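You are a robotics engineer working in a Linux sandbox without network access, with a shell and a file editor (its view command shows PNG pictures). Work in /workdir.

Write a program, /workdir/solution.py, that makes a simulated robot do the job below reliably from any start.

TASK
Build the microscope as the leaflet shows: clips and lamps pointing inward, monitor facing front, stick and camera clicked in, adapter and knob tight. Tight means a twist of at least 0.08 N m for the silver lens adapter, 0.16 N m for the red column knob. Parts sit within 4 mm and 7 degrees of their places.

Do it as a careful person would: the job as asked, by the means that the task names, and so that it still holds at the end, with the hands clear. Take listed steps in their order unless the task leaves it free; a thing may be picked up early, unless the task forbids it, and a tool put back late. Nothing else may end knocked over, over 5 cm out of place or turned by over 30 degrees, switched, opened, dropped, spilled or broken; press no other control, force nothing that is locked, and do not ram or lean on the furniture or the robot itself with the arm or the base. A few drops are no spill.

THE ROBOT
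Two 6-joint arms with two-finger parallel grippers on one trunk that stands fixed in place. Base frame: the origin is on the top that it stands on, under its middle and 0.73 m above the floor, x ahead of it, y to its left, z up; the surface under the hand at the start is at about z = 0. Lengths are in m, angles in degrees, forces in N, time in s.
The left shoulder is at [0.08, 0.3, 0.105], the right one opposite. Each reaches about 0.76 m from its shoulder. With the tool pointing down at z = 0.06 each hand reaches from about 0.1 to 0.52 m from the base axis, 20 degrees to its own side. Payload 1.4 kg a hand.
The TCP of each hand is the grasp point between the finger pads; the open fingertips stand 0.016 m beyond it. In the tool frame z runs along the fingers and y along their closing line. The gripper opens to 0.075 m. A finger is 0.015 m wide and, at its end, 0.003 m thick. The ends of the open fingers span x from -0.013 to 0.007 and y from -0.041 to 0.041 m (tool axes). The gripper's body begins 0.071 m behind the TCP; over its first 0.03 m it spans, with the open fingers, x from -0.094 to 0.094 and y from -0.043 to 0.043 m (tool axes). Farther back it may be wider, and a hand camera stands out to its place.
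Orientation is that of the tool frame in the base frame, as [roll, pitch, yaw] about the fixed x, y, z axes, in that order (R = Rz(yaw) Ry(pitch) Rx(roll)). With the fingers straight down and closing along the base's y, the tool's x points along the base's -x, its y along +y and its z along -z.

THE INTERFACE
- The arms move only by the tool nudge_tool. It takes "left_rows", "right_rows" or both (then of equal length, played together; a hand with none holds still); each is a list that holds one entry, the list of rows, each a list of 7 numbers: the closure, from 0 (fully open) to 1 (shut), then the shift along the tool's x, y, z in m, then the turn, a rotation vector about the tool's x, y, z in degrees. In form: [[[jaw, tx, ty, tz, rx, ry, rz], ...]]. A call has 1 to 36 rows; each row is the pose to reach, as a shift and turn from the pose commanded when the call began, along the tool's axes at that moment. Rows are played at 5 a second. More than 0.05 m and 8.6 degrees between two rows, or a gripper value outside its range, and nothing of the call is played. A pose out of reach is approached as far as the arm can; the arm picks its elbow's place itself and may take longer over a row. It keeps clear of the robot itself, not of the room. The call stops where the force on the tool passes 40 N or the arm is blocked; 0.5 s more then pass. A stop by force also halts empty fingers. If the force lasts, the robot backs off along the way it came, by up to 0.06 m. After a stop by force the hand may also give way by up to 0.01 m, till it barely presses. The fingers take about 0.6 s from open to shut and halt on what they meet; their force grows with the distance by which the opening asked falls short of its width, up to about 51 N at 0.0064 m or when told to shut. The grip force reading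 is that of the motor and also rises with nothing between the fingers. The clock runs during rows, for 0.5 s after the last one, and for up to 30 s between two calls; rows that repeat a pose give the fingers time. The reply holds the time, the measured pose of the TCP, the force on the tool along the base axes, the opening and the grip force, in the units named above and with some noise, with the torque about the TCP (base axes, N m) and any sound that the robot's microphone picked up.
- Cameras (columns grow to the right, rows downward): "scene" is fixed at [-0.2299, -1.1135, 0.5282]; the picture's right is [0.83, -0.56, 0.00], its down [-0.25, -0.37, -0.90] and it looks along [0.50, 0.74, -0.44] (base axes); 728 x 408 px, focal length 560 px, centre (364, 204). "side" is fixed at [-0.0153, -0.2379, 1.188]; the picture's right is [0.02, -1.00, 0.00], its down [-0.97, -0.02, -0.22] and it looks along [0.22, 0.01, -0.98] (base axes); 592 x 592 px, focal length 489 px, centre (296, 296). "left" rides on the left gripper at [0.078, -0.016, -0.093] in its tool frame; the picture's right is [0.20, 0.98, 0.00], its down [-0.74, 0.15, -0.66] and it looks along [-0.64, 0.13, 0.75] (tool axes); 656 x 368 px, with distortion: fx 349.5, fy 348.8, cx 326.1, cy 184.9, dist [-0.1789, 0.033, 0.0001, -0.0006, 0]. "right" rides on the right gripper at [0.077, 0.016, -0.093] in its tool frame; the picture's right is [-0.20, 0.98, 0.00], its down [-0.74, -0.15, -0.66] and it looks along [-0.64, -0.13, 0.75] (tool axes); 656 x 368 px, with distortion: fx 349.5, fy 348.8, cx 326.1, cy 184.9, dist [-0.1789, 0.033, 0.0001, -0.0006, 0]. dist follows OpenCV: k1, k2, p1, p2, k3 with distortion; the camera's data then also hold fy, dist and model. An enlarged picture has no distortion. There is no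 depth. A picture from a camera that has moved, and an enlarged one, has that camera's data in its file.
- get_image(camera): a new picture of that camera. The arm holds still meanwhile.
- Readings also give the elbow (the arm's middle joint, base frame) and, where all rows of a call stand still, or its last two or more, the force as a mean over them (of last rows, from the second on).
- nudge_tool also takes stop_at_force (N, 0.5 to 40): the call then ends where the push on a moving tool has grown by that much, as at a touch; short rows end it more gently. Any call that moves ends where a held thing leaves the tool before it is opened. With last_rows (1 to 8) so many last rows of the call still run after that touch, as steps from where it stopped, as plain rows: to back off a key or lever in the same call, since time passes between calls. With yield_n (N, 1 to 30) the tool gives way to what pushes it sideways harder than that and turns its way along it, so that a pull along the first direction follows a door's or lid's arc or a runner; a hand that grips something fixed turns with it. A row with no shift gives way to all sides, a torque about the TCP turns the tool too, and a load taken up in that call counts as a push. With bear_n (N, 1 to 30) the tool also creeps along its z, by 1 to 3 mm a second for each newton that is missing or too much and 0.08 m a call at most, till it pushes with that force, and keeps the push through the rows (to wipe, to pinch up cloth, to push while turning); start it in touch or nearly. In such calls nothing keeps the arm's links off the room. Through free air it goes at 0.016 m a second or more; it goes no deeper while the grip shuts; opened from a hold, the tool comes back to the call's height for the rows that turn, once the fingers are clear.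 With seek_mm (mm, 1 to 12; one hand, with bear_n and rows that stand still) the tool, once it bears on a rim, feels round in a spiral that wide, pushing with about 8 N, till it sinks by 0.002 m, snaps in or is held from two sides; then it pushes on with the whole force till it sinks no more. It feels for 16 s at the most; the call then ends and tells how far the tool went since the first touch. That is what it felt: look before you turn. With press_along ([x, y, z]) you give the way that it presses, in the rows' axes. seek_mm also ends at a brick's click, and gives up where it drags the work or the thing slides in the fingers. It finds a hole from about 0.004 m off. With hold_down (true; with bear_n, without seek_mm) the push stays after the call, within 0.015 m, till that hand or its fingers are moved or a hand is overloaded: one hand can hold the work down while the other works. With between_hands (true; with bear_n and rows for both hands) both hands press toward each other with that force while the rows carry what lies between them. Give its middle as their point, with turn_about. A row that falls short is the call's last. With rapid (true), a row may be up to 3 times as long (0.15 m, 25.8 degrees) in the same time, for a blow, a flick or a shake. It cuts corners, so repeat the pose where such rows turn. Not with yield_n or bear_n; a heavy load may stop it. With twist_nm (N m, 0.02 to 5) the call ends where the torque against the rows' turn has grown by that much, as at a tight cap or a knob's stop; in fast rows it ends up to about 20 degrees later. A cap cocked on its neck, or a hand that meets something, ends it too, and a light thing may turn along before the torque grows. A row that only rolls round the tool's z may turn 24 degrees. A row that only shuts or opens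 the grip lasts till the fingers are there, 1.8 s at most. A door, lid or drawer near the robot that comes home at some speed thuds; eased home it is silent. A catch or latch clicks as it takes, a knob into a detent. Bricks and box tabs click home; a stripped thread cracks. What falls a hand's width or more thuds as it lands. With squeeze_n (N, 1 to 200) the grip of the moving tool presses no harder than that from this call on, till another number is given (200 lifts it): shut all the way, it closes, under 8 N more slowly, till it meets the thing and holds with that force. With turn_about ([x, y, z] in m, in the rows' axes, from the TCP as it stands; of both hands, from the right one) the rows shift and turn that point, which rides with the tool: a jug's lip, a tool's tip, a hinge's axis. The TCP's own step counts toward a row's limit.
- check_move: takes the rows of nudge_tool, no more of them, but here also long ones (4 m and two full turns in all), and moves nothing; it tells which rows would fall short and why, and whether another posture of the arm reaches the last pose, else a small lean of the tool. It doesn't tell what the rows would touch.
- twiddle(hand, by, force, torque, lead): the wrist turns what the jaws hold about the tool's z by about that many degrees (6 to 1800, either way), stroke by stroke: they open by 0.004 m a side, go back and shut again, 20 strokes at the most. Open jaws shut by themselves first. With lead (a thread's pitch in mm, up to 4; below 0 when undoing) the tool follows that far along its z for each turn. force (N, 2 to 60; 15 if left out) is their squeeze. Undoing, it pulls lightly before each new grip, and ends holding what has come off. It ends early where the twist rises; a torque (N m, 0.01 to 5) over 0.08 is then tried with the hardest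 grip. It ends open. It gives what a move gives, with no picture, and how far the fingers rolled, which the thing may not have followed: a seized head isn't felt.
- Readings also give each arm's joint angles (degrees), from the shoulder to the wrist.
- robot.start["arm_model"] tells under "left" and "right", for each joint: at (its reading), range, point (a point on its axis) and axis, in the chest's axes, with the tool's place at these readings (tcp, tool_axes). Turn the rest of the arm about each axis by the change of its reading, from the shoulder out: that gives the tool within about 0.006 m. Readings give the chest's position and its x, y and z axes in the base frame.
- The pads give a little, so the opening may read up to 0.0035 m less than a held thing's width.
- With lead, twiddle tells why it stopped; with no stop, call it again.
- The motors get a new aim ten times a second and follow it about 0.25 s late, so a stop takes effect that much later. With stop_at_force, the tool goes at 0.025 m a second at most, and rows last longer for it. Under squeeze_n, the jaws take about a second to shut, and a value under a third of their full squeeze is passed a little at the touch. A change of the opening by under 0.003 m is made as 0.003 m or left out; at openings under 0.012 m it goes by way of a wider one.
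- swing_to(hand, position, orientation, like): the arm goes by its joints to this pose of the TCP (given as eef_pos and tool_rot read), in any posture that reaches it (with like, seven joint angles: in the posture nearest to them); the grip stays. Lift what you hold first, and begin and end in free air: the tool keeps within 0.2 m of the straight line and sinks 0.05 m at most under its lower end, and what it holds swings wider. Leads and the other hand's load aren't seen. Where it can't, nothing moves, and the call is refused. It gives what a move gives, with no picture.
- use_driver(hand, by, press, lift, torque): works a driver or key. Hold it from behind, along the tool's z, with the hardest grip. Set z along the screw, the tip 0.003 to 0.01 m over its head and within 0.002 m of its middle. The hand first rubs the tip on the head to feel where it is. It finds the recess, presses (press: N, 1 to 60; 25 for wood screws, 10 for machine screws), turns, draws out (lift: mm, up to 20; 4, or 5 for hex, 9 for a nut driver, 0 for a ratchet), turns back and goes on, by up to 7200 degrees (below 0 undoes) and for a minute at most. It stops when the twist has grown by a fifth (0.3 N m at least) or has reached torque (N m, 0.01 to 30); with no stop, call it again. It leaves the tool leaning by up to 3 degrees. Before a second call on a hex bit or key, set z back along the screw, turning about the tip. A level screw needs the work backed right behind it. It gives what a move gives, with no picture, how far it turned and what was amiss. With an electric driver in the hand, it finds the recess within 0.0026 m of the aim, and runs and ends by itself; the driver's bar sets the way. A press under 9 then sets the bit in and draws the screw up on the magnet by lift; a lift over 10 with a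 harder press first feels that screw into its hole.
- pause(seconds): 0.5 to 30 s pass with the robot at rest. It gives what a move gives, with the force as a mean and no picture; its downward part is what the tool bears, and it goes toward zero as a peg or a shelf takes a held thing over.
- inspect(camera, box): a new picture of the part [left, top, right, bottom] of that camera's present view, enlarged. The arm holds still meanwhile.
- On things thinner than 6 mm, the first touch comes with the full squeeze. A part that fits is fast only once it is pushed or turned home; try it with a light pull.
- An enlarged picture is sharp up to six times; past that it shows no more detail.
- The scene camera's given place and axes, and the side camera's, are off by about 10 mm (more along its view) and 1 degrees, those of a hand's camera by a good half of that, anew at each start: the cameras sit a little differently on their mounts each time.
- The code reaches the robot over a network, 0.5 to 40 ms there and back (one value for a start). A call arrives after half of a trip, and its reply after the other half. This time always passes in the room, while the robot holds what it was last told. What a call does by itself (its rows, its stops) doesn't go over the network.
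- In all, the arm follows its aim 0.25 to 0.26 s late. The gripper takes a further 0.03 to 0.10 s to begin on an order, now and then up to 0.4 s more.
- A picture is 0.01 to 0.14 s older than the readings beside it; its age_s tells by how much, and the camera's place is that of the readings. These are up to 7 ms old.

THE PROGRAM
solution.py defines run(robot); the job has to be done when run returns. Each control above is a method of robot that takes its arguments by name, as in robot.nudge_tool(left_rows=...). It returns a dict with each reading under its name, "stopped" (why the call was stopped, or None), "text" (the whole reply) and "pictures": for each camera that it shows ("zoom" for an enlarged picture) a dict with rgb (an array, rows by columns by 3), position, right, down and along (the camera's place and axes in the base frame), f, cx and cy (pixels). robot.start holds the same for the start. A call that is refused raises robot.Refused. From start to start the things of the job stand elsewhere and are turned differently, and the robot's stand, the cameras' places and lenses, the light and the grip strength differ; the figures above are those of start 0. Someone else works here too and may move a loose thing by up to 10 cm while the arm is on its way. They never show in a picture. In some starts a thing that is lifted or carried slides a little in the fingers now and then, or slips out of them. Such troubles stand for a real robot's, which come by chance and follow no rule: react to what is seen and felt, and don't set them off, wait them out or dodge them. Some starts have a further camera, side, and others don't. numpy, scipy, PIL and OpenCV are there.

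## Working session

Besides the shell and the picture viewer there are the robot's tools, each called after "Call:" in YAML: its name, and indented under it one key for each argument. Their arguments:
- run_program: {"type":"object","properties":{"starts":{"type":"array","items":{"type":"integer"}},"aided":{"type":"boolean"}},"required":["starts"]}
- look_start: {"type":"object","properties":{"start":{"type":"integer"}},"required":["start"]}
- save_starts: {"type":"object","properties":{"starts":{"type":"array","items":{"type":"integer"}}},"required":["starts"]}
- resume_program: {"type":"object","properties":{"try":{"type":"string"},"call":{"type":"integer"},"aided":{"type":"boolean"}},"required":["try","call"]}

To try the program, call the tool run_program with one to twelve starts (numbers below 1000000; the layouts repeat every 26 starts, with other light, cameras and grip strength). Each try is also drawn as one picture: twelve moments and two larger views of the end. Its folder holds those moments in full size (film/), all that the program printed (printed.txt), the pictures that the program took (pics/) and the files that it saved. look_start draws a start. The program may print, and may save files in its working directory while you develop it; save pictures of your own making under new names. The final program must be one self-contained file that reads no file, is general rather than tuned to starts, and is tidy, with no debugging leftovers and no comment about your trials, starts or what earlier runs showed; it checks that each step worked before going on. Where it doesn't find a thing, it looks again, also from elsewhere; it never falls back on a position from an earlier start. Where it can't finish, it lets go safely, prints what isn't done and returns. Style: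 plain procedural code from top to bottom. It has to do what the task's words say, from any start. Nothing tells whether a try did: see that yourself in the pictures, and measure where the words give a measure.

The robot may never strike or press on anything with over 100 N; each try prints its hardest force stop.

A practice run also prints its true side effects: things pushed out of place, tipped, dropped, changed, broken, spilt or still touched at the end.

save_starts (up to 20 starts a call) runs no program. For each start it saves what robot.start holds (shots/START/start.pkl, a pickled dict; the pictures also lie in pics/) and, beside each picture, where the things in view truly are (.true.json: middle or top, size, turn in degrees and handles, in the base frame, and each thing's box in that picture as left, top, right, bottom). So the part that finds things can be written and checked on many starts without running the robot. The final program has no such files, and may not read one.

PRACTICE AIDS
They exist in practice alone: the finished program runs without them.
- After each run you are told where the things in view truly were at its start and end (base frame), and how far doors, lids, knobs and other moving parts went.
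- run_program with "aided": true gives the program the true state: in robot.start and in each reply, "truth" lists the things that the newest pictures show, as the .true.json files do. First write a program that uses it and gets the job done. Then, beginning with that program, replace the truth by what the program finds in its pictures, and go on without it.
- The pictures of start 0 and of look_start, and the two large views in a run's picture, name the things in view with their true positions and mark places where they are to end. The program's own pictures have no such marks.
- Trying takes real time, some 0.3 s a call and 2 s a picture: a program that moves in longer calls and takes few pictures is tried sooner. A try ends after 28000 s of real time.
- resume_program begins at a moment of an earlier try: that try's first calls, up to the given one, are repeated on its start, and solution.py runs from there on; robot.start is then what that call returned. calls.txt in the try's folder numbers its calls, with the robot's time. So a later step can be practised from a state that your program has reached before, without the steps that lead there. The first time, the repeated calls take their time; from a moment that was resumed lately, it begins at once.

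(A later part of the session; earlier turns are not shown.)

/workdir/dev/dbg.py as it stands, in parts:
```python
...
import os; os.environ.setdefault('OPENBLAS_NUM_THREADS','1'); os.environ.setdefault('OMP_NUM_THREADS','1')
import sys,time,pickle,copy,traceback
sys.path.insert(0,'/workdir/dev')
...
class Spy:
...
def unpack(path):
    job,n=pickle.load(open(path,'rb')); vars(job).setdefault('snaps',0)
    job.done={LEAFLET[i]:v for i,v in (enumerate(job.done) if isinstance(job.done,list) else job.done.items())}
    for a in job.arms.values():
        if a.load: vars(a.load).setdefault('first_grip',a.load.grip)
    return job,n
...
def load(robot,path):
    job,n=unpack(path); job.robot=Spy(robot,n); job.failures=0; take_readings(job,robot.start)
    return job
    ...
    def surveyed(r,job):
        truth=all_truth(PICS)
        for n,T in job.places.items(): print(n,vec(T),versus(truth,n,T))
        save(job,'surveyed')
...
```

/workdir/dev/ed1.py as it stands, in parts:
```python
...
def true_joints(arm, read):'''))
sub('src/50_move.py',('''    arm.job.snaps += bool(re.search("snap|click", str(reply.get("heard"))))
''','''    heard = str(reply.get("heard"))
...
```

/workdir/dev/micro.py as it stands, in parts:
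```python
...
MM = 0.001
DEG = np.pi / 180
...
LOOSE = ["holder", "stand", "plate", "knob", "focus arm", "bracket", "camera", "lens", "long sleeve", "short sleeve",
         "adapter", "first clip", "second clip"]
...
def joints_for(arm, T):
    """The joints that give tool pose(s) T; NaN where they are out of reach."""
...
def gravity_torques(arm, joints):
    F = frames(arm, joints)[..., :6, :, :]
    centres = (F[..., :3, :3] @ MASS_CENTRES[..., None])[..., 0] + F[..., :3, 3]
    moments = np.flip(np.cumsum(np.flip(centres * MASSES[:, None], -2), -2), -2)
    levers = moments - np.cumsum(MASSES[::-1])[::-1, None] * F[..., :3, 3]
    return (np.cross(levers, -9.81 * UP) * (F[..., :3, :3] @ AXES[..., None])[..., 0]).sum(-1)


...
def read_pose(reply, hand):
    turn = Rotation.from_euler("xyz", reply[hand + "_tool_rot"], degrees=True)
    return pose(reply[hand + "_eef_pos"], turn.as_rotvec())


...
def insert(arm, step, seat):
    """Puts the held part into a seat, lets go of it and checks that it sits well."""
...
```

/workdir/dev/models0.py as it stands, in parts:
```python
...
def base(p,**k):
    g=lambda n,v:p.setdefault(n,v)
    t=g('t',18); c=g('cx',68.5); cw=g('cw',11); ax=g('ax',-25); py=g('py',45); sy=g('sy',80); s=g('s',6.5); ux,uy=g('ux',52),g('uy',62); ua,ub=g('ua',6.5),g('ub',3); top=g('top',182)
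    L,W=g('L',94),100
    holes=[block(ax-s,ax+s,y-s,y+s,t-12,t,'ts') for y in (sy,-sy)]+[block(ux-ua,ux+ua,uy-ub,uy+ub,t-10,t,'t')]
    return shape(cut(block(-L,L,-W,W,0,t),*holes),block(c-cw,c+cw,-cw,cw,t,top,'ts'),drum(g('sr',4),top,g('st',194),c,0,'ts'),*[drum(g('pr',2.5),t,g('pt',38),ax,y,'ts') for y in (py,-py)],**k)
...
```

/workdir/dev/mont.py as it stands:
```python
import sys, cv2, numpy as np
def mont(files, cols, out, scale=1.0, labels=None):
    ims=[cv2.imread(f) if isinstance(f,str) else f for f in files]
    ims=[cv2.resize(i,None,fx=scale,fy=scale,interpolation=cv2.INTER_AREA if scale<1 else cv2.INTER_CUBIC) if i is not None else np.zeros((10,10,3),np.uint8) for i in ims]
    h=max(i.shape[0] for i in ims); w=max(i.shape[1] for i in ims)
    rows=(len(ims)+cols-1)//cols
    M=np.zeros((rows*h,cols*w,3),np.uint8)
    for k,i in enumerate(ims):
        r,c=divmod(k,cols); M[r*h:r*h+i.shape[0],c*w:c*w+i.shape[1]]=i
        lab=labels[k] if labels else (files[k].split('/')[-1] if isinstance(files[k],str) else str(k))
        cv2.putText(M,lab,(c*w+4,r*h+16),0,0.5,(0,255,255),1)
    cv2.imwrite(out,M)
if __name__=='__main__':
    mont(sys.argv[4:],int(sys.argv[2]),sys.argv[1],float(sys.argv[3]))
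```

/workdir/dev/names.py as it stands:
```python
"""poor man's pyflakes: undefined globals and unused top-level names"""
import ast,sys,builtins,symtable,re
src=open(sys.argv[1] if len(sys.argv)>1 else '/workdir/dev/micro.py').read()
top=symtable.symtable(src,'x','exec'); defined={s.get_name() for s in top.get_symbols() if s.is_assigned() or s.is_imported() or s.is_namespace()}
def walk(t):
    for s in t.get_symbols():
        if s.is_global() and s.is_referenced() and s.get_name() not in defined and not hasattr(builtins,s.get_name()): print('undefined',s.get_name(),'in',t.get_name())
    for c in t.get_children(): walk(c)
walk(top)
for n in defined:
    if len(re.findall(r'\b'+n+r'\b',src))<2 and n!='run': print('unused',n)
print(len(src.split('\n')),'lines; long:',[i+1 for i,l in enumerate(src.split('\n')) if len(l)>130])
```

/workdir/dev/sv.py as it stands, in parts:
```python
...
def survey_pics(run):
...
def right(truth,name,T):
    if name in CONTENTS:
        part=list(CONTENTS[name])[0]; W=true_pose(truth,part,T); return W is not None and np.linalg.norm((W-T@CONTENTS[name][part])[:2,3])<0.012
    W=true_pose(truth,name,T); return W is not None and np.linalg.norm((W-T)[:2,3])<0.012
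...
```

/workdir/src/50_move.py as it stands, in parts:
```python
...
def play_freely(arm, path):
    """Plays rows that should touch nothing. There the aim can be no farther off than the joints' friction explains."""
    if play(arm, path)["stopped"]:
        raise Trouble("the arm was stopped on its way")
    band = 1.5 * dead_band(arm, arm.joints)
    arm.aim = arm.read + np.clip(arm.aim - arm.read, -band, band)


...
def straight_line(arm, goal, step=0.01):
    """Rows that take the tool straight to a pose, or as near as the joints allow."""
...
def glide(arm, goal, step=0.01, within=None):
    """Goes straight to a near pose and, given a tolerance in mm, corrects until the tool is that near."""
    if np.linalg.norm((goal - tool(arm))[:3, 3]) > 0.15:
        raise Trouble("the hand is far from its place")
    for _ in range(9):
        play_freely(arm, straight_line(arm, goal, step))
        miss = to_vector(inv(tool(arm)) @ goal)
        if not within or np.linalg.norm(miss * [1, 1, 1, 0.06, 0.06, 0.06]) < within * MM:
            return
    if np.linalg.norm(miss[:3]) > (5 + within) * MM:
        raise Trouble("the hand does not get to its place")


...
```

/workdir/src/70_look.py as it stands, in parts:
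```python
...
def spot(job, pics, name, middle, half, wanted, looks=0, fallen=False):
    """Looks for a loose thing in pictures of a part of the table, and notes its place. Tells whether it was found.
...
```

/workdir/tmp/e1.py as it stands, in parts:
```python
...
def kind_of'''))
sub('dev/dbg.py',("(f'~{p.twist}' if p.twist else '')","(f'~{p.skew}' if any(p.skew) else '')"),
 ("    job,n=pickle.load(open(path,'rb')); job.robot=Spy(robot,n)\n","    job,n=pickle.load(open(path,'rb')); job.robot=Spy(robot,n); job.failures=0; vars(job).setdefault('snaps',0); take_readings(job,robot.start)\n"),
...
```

```bash
cd /workdir; cat > dev/glides.py <<'E'
"""runs of one-row corrections in logged runs"""
import sys,pickle,glob; sys.path.insert(0,'/workdir/dev')
from dbg import *
rows=[]
for run in sorted(glob.glob('/workdir/runs/0[34][19]_*'))+sorted(glob.glob('/workdir/runs/037_*')):
    if not os.path.exists(run+'/log.pkl') or not os.path.exists(run+'/surveyed.pkl'): continue
    job,_=unpack(run+'/surveyed.pkl'); L=pickle.load(open(run+'/log.pkl','rb')); cur=[]
    for n,k,kw,r in L+[(0,'x',{},{})]:
        h=next((h for h in('left','right') if h+'_rows' in kw),None)
        if k=='nudge_tool' and len(kw[h+'_rows'][0])<=2 and len(kw)==1 and kw[h+'_rows'][0][0][0]<0.99:
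            arm=job.arms[h]; q=joints_for(arm.stated,read_pose(r,h)); cur.append((n,h,q,np.array(r[h+'_eef_pos']),gravity_torques(arm,q)[1]))
        else:
            if len(cur)>=6:
                P=np.array([c[3] for c in cur])*1000; Q=np.array([c[2] for c in cur])/DEG
                print(run[-11:],cur[0][0],cur[0][1][0],len(cur),f'tq {cur[-1][4]:.0f}','z',(P[:,2]-P[:,2].mean()).round(1),'sh',(Q[:,1]-Q[:,1].mean()).round(1))
            cur=[]
E
python3 dev/glides.py | cut -c1-190 > /tmp/g.txt; wc -l /tmp/g.txt; sort -k6 -n -r /tmp/g.txt | head -16
```

```text
52 /tmp/g.txt
039_start40 968 r 8 tq 14 z [-6.2  6.6  5.9 -2.4 -6.5 -7.2 11.5 -1.6] sh [ 0.6  0.5 -0.4  0.3 -0.1  0.6 -0.6 -0.8]
41_start130 959 r 8 tq 13 z [-5.4 -4.8 -2.6  3.2  6.5  4.2 -0.7 -0.7] sh [ 0.5  0.4  0.  -0.2 -0.1 -0.2 -0.2 -0.3]
41_start122 180 r 6 tq 13 z [ 0.2  0.5  0.3  1.   0.5 -2.3] sh [-0.1 -0.1 -0.1 -0.1  0.   0.3]
41_start104 919 r 8 tq 13 z [-2.1 -2.7 -2.4  4.3  4.3  3.6 -1.9 -3.1] sh [ 0.7 -0.1 -0.1 -0.1 -0.1 -0.1 -0.  -0.2]
037_start62 246 r 8 tq 13 z [ 0.9  1.3 -0.6 -0.4 -0.5 -0.3 -0.4 -0.3] sh [ 0.   0.1  0.   0.1  0.1 -0.1 -0.2 -0. ]
037_start46 681 r 7 tq 13 z [ 3.7  3.8 -4.9 -1.6 -0.7  0.9 -1.2] sh [ 0.2  0.4  0.  -0.5 -0.2  0.1  0. ]
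41_start135 929 r 8 tq 12 z [-1.6 -2.2 -2.5 -0.5  0.   0.3  3.   3.3] sh [ 0.2  0.2  0.1  0.1 -0.  -0.3  0.  -0.3]
41_start104 637 r 8 tq 12 z [-1.1 -1.9 -1.8  1.2 -1.3  1.6  1.3  1.7] sh [-0.2 -0.2  0.2  0.2  0.1 -0.   0.  -0.1]
039_start73 194 r 7 tq 12 z [-1.5 -0.9  0.5  0.3  0.2  0.3  1.1] sh [-0.2  0.1  0.1  0.1 -0.  -0.   0. ]
039_start57 652 r 8 tq 12 z [-0.4  0.  -0.6 -0.4  3.1 -0.2 -0.7 -0.9] sh [ 0.1  0.2  0.1 -0.4  0.6  0.   0.  -0.7]
039_start43 908 l 8 tq 12 z [ 1.9  1.8 -0.7 -0.8 -0.9 -0.6 -1.   0. ] sh [-0.   0.   0.   0.   0.  -0.  -0.1  0. ]
039_start40 623 r 8 tq 12 z [ 2.8 -0.6 -0.3 -0.3 -0.4 -0.3 -0.3 -0.2] sh [-0.4  0.2  0.  -0.   0.   0.1  0.   0. ]
037_start46 985 r 8 tq 12 z [-2.1  0.8 -1.   3.2 -1.7 -2.4 -0.2  3.3] sh [-0.4  0.4 -0.  -0.1 -0.   0.4  0.1 -0.2]
037_start31 933 r 8 tq 12 z [ 0.8  0.   0.  -0.4  0.5  1.6 -1.  -1.5] sh [ 0.1 -0.3 -0.   0.   0.3  0.2 -0.2 -0.1]
037_start31 1032 l 8 tq 12 z [-0.5 -0.3 -0.1 -2.7 -3.1 -2.1  4.1  4.4] sh [-0.1 -0.1 -0.  -0.   0.1 -0.   0.1  0.1]
41_start122 212 r 8 tq 11 z [ 0.3  0.7  0.7  0.7  0.7  0.7 -2.  -1.8] sh [-0.1 -0.1 -0.1 -0.1 -0.1 -0.1  0.2  0.2]
```

```bash
cd /workdir; python3 - <<'E'
import sys; sys.path.insert(0,'dev'); from sub import *
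sub('src/50_move.py',('''    """Goes straight to a near pose and, given a tolerance in mm, corrects until the tool is that near."""''',
'''    """Goes straight to a near pose and, given a tolerance in mm, corrects until the tool is that near.

    The joints of a stretched arm stick and jump, so the tolerance grows with each correction."""'''),
("""    for _ in range(9):
        play_freely(arm, straight_line(arm, goal, step))""","""    for count in range(11):
        play_freely(arm, straight_line(arm, goal, step))"""),
("< within * MM:\n            return","< (within + 0.07 * count ** 2) * MM:\n            return"),
("> (5 + within) * MM","> (7 + within) * MM"))
sub('dev/dbg.py',("import sys,time,pickle,copy,traceback","import sys,time,pickle,copy,traceback,ctypes\nctypes.CDLL('libc.so.6').mallopt(-3,8<<20); ctypes.CDLL('libc.so.6').mallopt(-1,24<<20)"))
E
(cd dev; sh build.sh; python3 names.py); cat > /tmp/t.py <<'E'
import sys; sys.path.insert(0,'/workdir/dev')
from sv import *
for run in sys.argv[1:]:
    job,pics,truth=survey_pics(run); base=job.places['base']; t=time.process_time()
    out=[name+(':OK' if right(truth,name,job.places[name]) else ':WRONG') if spot(job,pics,name,base[:2,3]+(0.04,-0.06),(0.28,0.5),0.48,0) else name+':later' for name in LOOSE]
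    print(run,[o for o in out if 'OK' not in o],round(time.process_time()-t))
E
(python3 /tmp/t.py 041_start151 041_start148 039_start30 > /tmp/o1 2>&1 & python3 /tmp/t.py 041_start122 041_start145 039_start32 > /tmp/o2 2>&1; wait); cat /tmp/o1 /tmp/o2 | cut -c1-200; cat dev/p1.py | head -30 | cut -c1-200
```

```text
2258 lines; long: []
041_start151 [] 45
041_start148 ['holder:later', 'bracket:later'] 45
039_start30 [] 46
041_start122 ['adapter:later'] 38
041_start145 ['adapter:later'] 45
039_start32 ['bracket:later'] 44
from lay import *
BASES=pickle.load(open('/workdir/dev/bases.pkl','rb'))
def scene(s):
    job=begin(Spy(Fake(s))); del job.places['anything']; L=layout(s); job.places['base']=job.places['surroundings']=BASES[s]
    lamps=sorted((L['first lamp'],L['second lamp']),key=lambda T:T[1,3]); L['first lamp'],L['second lamp']=lamps
    job.places.update(L); job.places['holder']=lamps[0]@at(z=-18); job.places['stand']=L['monitor']@at(z=-5)
    for a in job.arms.values(): a.joints=PARKED[a.hand]
    return job
if __name__=='__main__':
  for s in map(int,sys.argv[1:]):
    job=scene(s); t=time.time(); line=f'{s:2d} '
    for st in LEAFLET:
        for name,k in shut_in(job):
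            p=plan_moves(job,name,k[-1],places_after(job,k[:-1])); line+=f'[{name[:3]} {words(p)}]'
            if np.isfinite(p.cost): job.places[name]=p.move.place
        goal=job.places[st.parent]@st.seat
        p=min((plan_moves(job,n,st) for n in waiting(job,st)),key=lambda p:p.cost); name=p.name
        line+=st.kind[:3]+(' '+words(p) if p.cost>0.25 or st.kind=='monitor' else '')
        if p.move and not p.move.taker and np.isfinite(p.cost): job.places[name]=p.move.place; line+=' '+words(plan_moves(job,name,st))
        line+='|'; job.places[name]=goal; job.done[st]=name
    print(line,round(time.time()-t),__import__('resource').getrusage(0).ru_maxrss//1024,flush=True)
```

```bash
cd /workdir; cat solution.py; wc -l dev/micro.py; ls runs | tail -12; free -m
```

```text
import sys; sys.path.insert(0,'/workdir/dev')
from dbg import *
def run(robot): full(robot)
2257 dev/micro.py
040_start115
040_start122
040_start124
041_start104
041_start114
041_start122
041_start130
041_start135
041_start139
041_start145
041_start148
041_start151
               total        used        free      shared  buff/cache   available
Mem:            3984         369        3290          13         582        3615
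Swap:              0           0           0
```

```bash
cd /workdir; cat src/95_build.py; cat dev/dbg.py | head -120
```

```text
# ---------------------------------------------------------------------------------------------------
# The build
# ---------------------------------------------------------------------------------------------------

def stand_at(arm, rest):
    """Puts the held part down on the table or, if it has a peg, back into its holder."""
    job, name = arm.job, arm.load.name
    make_room(arm)
    if kind_of(name) not in PEGS:
        return put_down(arm, rest)
    seat = inv(job.places["holder"]) @ rest
    insert(arm, step(kind_of(name), "holder", seat, -shape_of(name).corners[:, 2].min() / MM), seat)
    job.contents["holder"][name] = seat


def lay_down(arm):
    """Puts the held part down at the spot that the arm reaches best."""
    places, load = obstacles(arm), arm.load
    rests = np.array([rest for rests, free in resting_places(arm.job, load.name, places) for rest in rests[free]])
    costs = strain_on_table(arm, rests, Record(poses=load.grip[None], widths=np.array([load.width])), places)[:, 0]
    if np.isinf(costs.min()):
        raise Trouble(f"there is no place to put the {load.name} down")
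    stand_at(arm, rests[costs.argmin()])


def carry_out(plan):
    if np.isinf(plan.cost):
        raise Trouble(f"no grasp leads the {plan.name} to its seat")
    if not plan.arm.load:
        take(plan)
    if plan.move and plan.move.taker:
        hand_over(plan.arm, plan.move)
    elif plan.move:
        stand_at(plan.arm, plan.move.place)


def loads(job):
    return [arm.load.name for arm in job.arms.values() if arm.load]


def fetch(job, step):
    """Gets a part for a step into a hand that can put it in. Gives that arm."""
    for _ in range(5):
        plan = min((plan_moves(job, name, step) for name in loads(job) or waiting(job, step)), key=lambda plan: plan.cost)
        grip = plan.grip
        carry_out(plan)
        if not plan.move and np.array_equal(plan.arm.load.grip, grip):
            return plan.arm
    raise Trouble(f"no grasp leads the {step.kind} to its seat")


def install(job, step):
    """Does one step of the leaflet, after moving aside the parts that it would shut in."""
    for name, steps in [] if loads(job) else list(shut_in(job)):
        plan = plan_moves(job, name, steps[-1], places_after(job, steps[:-1]))
        if np.isfinite(plan.cost):
            carry_out(plan)
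    arm = fetch(job, step)
    load, goals = arm.load, job.places[step.parent] @ step.seats
    costs = strain_at_goal(arm, goals, load.grip[None], np.array([load.width]), step, obstacles(arm))
    insert(arm, step, step.seats[costs[:, 0].argmin()])
    job.done[step] = load.name


def free_hands(job):
    """After a trouble, notes what the hands have lost and takes them clear of the work."""
    for arm in job.arms.values():
        if arm.load and not holds(arm, arm.load.width):
            job.places[arm.load.name] = held_pose(arm)
            job.missing.append(arm.load.name)
            arm.load, width = None, arm.load.width
            set_jaw(arm, width + LOOSER)
        if arm.load:
            lift_clear(arm)
        elif room_at(arm, arm.joints) < 0.01:
            set_jaw(arm, max(arm.jaw, arm.opening + LOOSER))
            play(arm, straight_line(arm, backed(tool(arm), 0.04)))


def persist(job, step):
    """Tries a step until it is done, each time finding first whatever has gone missing.

    A failed try may have pushed the base, and so may the screwing of the step before."""
    for attempt in range(8):
        try:
            job.failures = attempt
            if attempt:
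                free_hands(job)
            if attempt or any(last.thread for last in list(job.done)[-1:]):
                follow_base(job)
            for arm in job.arms.values():
                if arm.load:
                    park(arm)
                    see_load(arm)
                if arm.load and (kind_of(arm.load.name) != step.kind or attempt % 3 == 2):
                    lay_down(arm)
            while job.missing:
                find_again(job, job.missing[0])
                del job.missing[0]
            return install(job, step)
        except (Trouble, job.robot.Refused) as trouble:
            print(f"Fitting the {step.kind}: {trouble}.")
    raise Trouble(f"the {step.kind} could not be fitted")


def straighten_clips(job, tolerance):
    """Sees to it that the clips, which turn freely on their pins, point inward within some degrees."""
    for step, name in job.done.items():
        for _ in range(8 if step.kind == "clip" else 0):
            try:
                goal = job.places["base"] @ step.seat
                turn = clip_turn(job, name, goal)
                job.places[name] = goal @ at(yaw=turn)
                if abs(turn) < tolerance:
                    break
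                turn_clip(job, name, goal @ at(yaw=turn - np.clip(turn, -60, 60)))
            except (Trouble, job.robot.Refused) as trouble:
                print(f"Straightening the {name}: {trouble}.")
                free_hands(job)


def build(job):
    """Works through the leaflet. A part that was heard to pop out of its catch is fitted again."""
    for _ in range(len(LEAFLET) + 3):
        step = steps_left(job)[0]
        persist(job, step)
        clicked = [done for done in job.done if done.clicks]
        if job.snaps < len(clicked):
            job.missing.append(job.done.pop(clicked[-1]))
        if step in CLIP_CHECKS:
            straighten_clips(job, CLIP_CHECKS[step])
        if not steps_left(job):
            return
    raise Trouble("a part does not stay in its catch")


def withdraw(job):
    """Puts down what the hands hold and takes them out of the way."""
    for arm in job.arms.values():
        try:
            free_hands(job)
            if arm.load:
                lay_down(arm)
            park(arm)
        except (Trouble, job.robot.Refused) as trouble:
            print(f"The {arm.hand} arm stays where it is: {trouble}.")


def run(robot):
    job = begin(robot)
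    try:
        for arm in job.arms.values():
            rise(arm)
        for arm in job.arms.values():
            make_room(arm)
            find_mount(arm)
        find_base(job)
        survey(job)
        build(job)
        print("The microscope is built.")
    except (Trouble, robot.Refused) as trouble:
        print(f"Stopped: {trouble}. Not fitted: {', '.join(step.kind for step in steps_left(job))}.")
    withdraw(job)
"""dev helpers: logging hooks, drawing, state save/restore"""
import os; os.environ.setdefault('OPENBLAS_NUM_THREADS','1'); os.environ.setdefault('OMP_NUM_THREADS','1')
import sys,time,pickle,copy,traceback,ctypes
ctypes.CDLL('libc.so.6').mallopt(-3,8<<20); ctypes.CDLL('libc.so.6').mallopt(-1,24<<20)
sys.path.insert(0,'/workdir/dev')
import micro as m
from micro import *
from mont import mont
np.set_printoptions(precision=3,suppress=True,linewidth=170)
cv2.setNumThreads(1)
def vec(T): return (to_vector(T)*[1000,1000,1000,1/DEG,1/DEG,1/DEG]).round(2)
def draw(pic,items,scale=1.0,text=''):
    im=np.clip(pic.soft[...,::-1],0,255).astype(np.uint8); g=np.log(0.5)/np.log(max(0.1,min(0.5,im.mean()/255))); im=(255*(im/255.)**g).astype(np.uint8)
    im=cv2.resize(im,None,fx=scale,fy=scale,interpolation=cv2.INTER_CUBIC)
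    for S,T,others,col in items:
        P,n=visible_edges(pic,S,T,others)
        for x,y in (project(pic,apply(T,P))+0.5)*scale-0.5: cv2.circle(im,(int(x*8),int(y*8)),7,col,-1,cv2.LINE_AA,3)
    cv2.putText(im,text,(4,im.shape[0]-8),0,0.55,(255,0,255),2)
    return im
class Spy:
    def __init__(s,robot,n=0): s._r=robot; s.n=n; s.start=robot.start; s.Refused=robot.Refused; s.last=robot.start; s.truth=robot.start.get('truth'); s.spent=0; s.log=[]; s.zoom=None
    def __getattr__(s,k):
        f=getattr(s._r,k)
        def g(**kw):
            t=time.time(); r=f(**kw); s.spent+=time.time()-t; s.n+=1; s.last=r if k not in('inspect','get_image','check_move') else s.last
            if r.get('truth'): s.truth=r['truth']
            if 'zoom' in (r.get('pictures') or {}): s.zoom=r['pictures']['zoom']
            s.log.append((s.n,k,kw,{a:b for a,b in r.items() if a not in('pictures','arm_model')}))
            extra=[l for l in r.get('text','').split('\n') if l and not l.startswith(('time_s','left_','right_','chest','left joints allow','right joints allow')) and k!='inspect']
            if (r.get('stopped') or extra) and k!='get_image': print(f'   [{s.n}]',str(r.get('stopped') or '').replace('; the commanded pose is now the measured one',''),*extra)
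            return r
        return g
def unpack(path):
    job,n=pickle.load(open(path,'rb')); vars(job).setdefault('snaps',0)
    job.done={LEAFLET[i]:v for i,v in (enumerate(job.done) if isinstance(job.done,list) else job.done.items())}
    for a in job.arms.values():
        if a.load: vars(a.load).setdefault('first_grip',a.load.grip)
    return job,n
def save(job,name):
    r,d=job.robot,job.done; job.robot=None; job.done={LEAFLET.index(k):v for k,v in d.items()}; pickle.dump((job,r.n),open(name+'.pkl','wb')); job.robot,job.done=r,d; print(f'[{r.n}] saved {name}')
def load(robot,path):
    job,n=unpack(path); job.robot=Spy(robot,n); job.failures=0; take_readings(job,robot.start)
    return job
def slim(pic):
    p=Record(**{k:v for k,v in vars(pic).items() if k not in('soft','arm','fingers')}); p.hand=pic.arm.hand; p.opening=pic.arm.opening; p.contents=copy.deepcopy(pic.arm.job.contents); return p
PICS=[]; T0=time.time(); OUT=sys.stdout
def tolog(): sys.stdout=open('log.txt','w',buffering=1)
def say(*a): print(*a); print(*a,file=OUT)
def revive(run,state='surveyed'):
    job,n=unpack(f'/workdir/runs/{run}/{state}.pkl'); P={p.n:p for p in pickle.load(open(f'/workdir/runs/{run}/pics.pkl','rb'))}
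    import glob
    files=sorted(glob.glob(f'/workdir/runs/{run}/pics/*_zoom.png'),key=lambda f:int(os.path.basename(f).split('_')[0]))
    calls=[n for n,k,kw,r in pickle.load(open(f'/workdir/runs/{run}/log.pkl','rb')) if k=='inspect']; files=dict(zip(calls[::-1],files[::-1]))
    def get(n):
        p=Record(**vars(P[n])); p.arm=job.arms[p.hand]; p.fingers=finger_shape(round(p.opening,1))
        p.soft=cv2.GaussianBlur(cv2.imread(files[n])[...,::-1].astype(np.float32),(0,0),0.7)
        job.places=dict(p.places); job.contents=p.contents; p.arm.load=p.load; p.arm.mount=p.mount
        return p
    return job,P,get

def hook(pictures=True):
    os.makedirs('fits',exist_ok=True)
    fit0,photo0,measure0=m.fit,m.photograph,m.measure
    def photo(arm,points):
        pic=photo0(arm,points); pic.n=arm.job.robot.n; pic.truth=arm.job.robot.truth; pic.load=copy.copy(arm.load); pic.places=dict(arm.job.places); pic.mount=arm.mount; PICS.append(slim(pic)); return pic
    def meas(pic,name,guess,cover):
        T,score,info=measure0(pic,name,guess,cover); d=vec(inv(guess)@T)
        if not getattr(m,'QUIET',False):
            print(f'   [{pic.n}] {pic.arm.hand[0]} {name} {score:.2f} d={d.round(1)}',versus(pic.truth,name,T))
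            if pictures:
                o=occluders(pic,name,T); cv2.imwrite(f'fits/{pic.n:04d}_{name.replace(" ","_")}.jpg',draw(pic,[(shape_of(name),inv(pic.pose)@T,o,(0,255,255))],1,f'{pic.n} {name} {score:.2f}'))
        return T,score,info
    m.photograph,m.measure=photo,meas
def finish(job):
    pickle.dump(PICS,open('pics.pkl','wb')); pickle.dump(job.robot.log,open('log.pkl','wb'))
    say('real s',round(time.time()-T0),'in calls',round(job.robot.spent),'cpu',round(time.process_time()),'MB',__import__('resource').getrusage(0).ru_maxrss//1024)
TRUE={'plate':('blue stage plate',0,(0,0,-5)),'clip':('stage clip',0,(-11.4,0,-7)),'long sleeve':('long column sleeve',0,(0,0,-39)),'short sleeve':('short column sleeve',0,(0,0,-23)),
 'focus arm':('focus arm',90,(49.7,0,-14)),'bracket':('grey monitor bracket',0,(-64.5,0,-11)),'lamp':('spot lamp',0,(-10.5,0,-33)),'stick':('red memory stick',90,(0,0,-13)),
 'lens':('zoom lens',0,(0,0,-46)),'adapter':('silver lens adapter',0,(0,0,-12)),'camera':('blue camera',0,(0,0,-21)),'knob':('red column knob',0,(0,0,-9)),'monitor':('small monitor',90,(0,0,-40))}
def true_pose(truth,name,near):
    k=kind_of(name)
    if k not in TRUE or not truth: return None
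    n,dy,off=TRUE[k]; c=[pose(t['centre'],(t['yaw']+dy)*DEG*UP)@at(*off) for t in truth if t['name']==n]
    return min(c,key=lambda T:np.linalg.norm(T[:3,3]-near[:3,3]),default=None)
def versus(truth,name,T):
    W=true_pose(truth,name,T)
    if W is None: return ''
    k=kind_of(name); sym=PARTS[k].turn; d=vec(pose(T[:3,3]-W[:3,3])@pose(turn=to_vector(T@inv(W))[3:]))
    yaw=(np.degrees(np.arctan2(T[1,0],T[0,0])-np.arctan2(W[1,0],W[0,0]))+sym/2)%sym-sym/2 if sym else 0
    return f'err={d[:3].round(1)} tilt={np.degrees(T[:2,2]).round(1)} yaw={yaw:.1f}'
def all_truth(P):
    out={}
    for p in P:
        for t in p.truth or []: out[(t['name'],round(t['centre'][0],2),round(t['centre'][1],2))]=t
    return list(out.values())
def state(arm,tag=''):
    r=arm.job.robot.last; h=arm.hand
    print(f'   [{arm.job.robot.n}] {tag} {h[0]} tool',vec(tool(arm))[:3],'q',(arm.joints/DEG).round(0),'F',r[h+'_contact_force'],'M',r[h+'_wrist_torque'],'open',round(arm.opening,1),'t',r['time_s'])
def snap(job,tag,cam='scene',box=None):
    r=job.robot.inspect(camera=cam,box=box)['pictures']['zoom'] if box else job.robot.get_image(camera=cam)['pictures'][cam]
    cv2.imwrite(f'fits/{job.robot.n:04d}_{tag}.jpg',np.asarray(r['rgb'])[...,::-1])
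def trace(*names):
    for n in names:
        def wrap(f,n=n):
            def g(*a,**k):
                t=time.time(); r=f(*a,**k); arm=next((x for x in a if hasattr(x,'hand')),None)
                if arm: state(arm,n)
                return r
            return g
        setattr(m,n,wrap(getattr(m,n)))
def words(p):
    tilt=lambda g:np.degrees(np.arctan2(g[2,0],-g[2,2]))
    return f'{p.cost:.2f} {p.arm.hand[0]}{-tilt(p.grip):+.0f}'+(f'~{p.skew}' if any(p.skew) else '')+('' if not p.move else f'>{p.move.taker.hand[0]}{-tilt(p.move.grip):+.0f}' if p.move.taker else '_')
def rel(arm,goal): return vec(pose(-goal[:3,3])@tool(arm)@arm.load.pose@inv(pose(turn=to_vector(goal)[3:]))).round(1)
def trace_in():
    def after(name,f):
        f0=getattr(m,name)
        def g(*a,**k): r=f0(*a,**k); f(r,*a,**k); return r
        setattr(m,name,g)
    def before(name,f):
```

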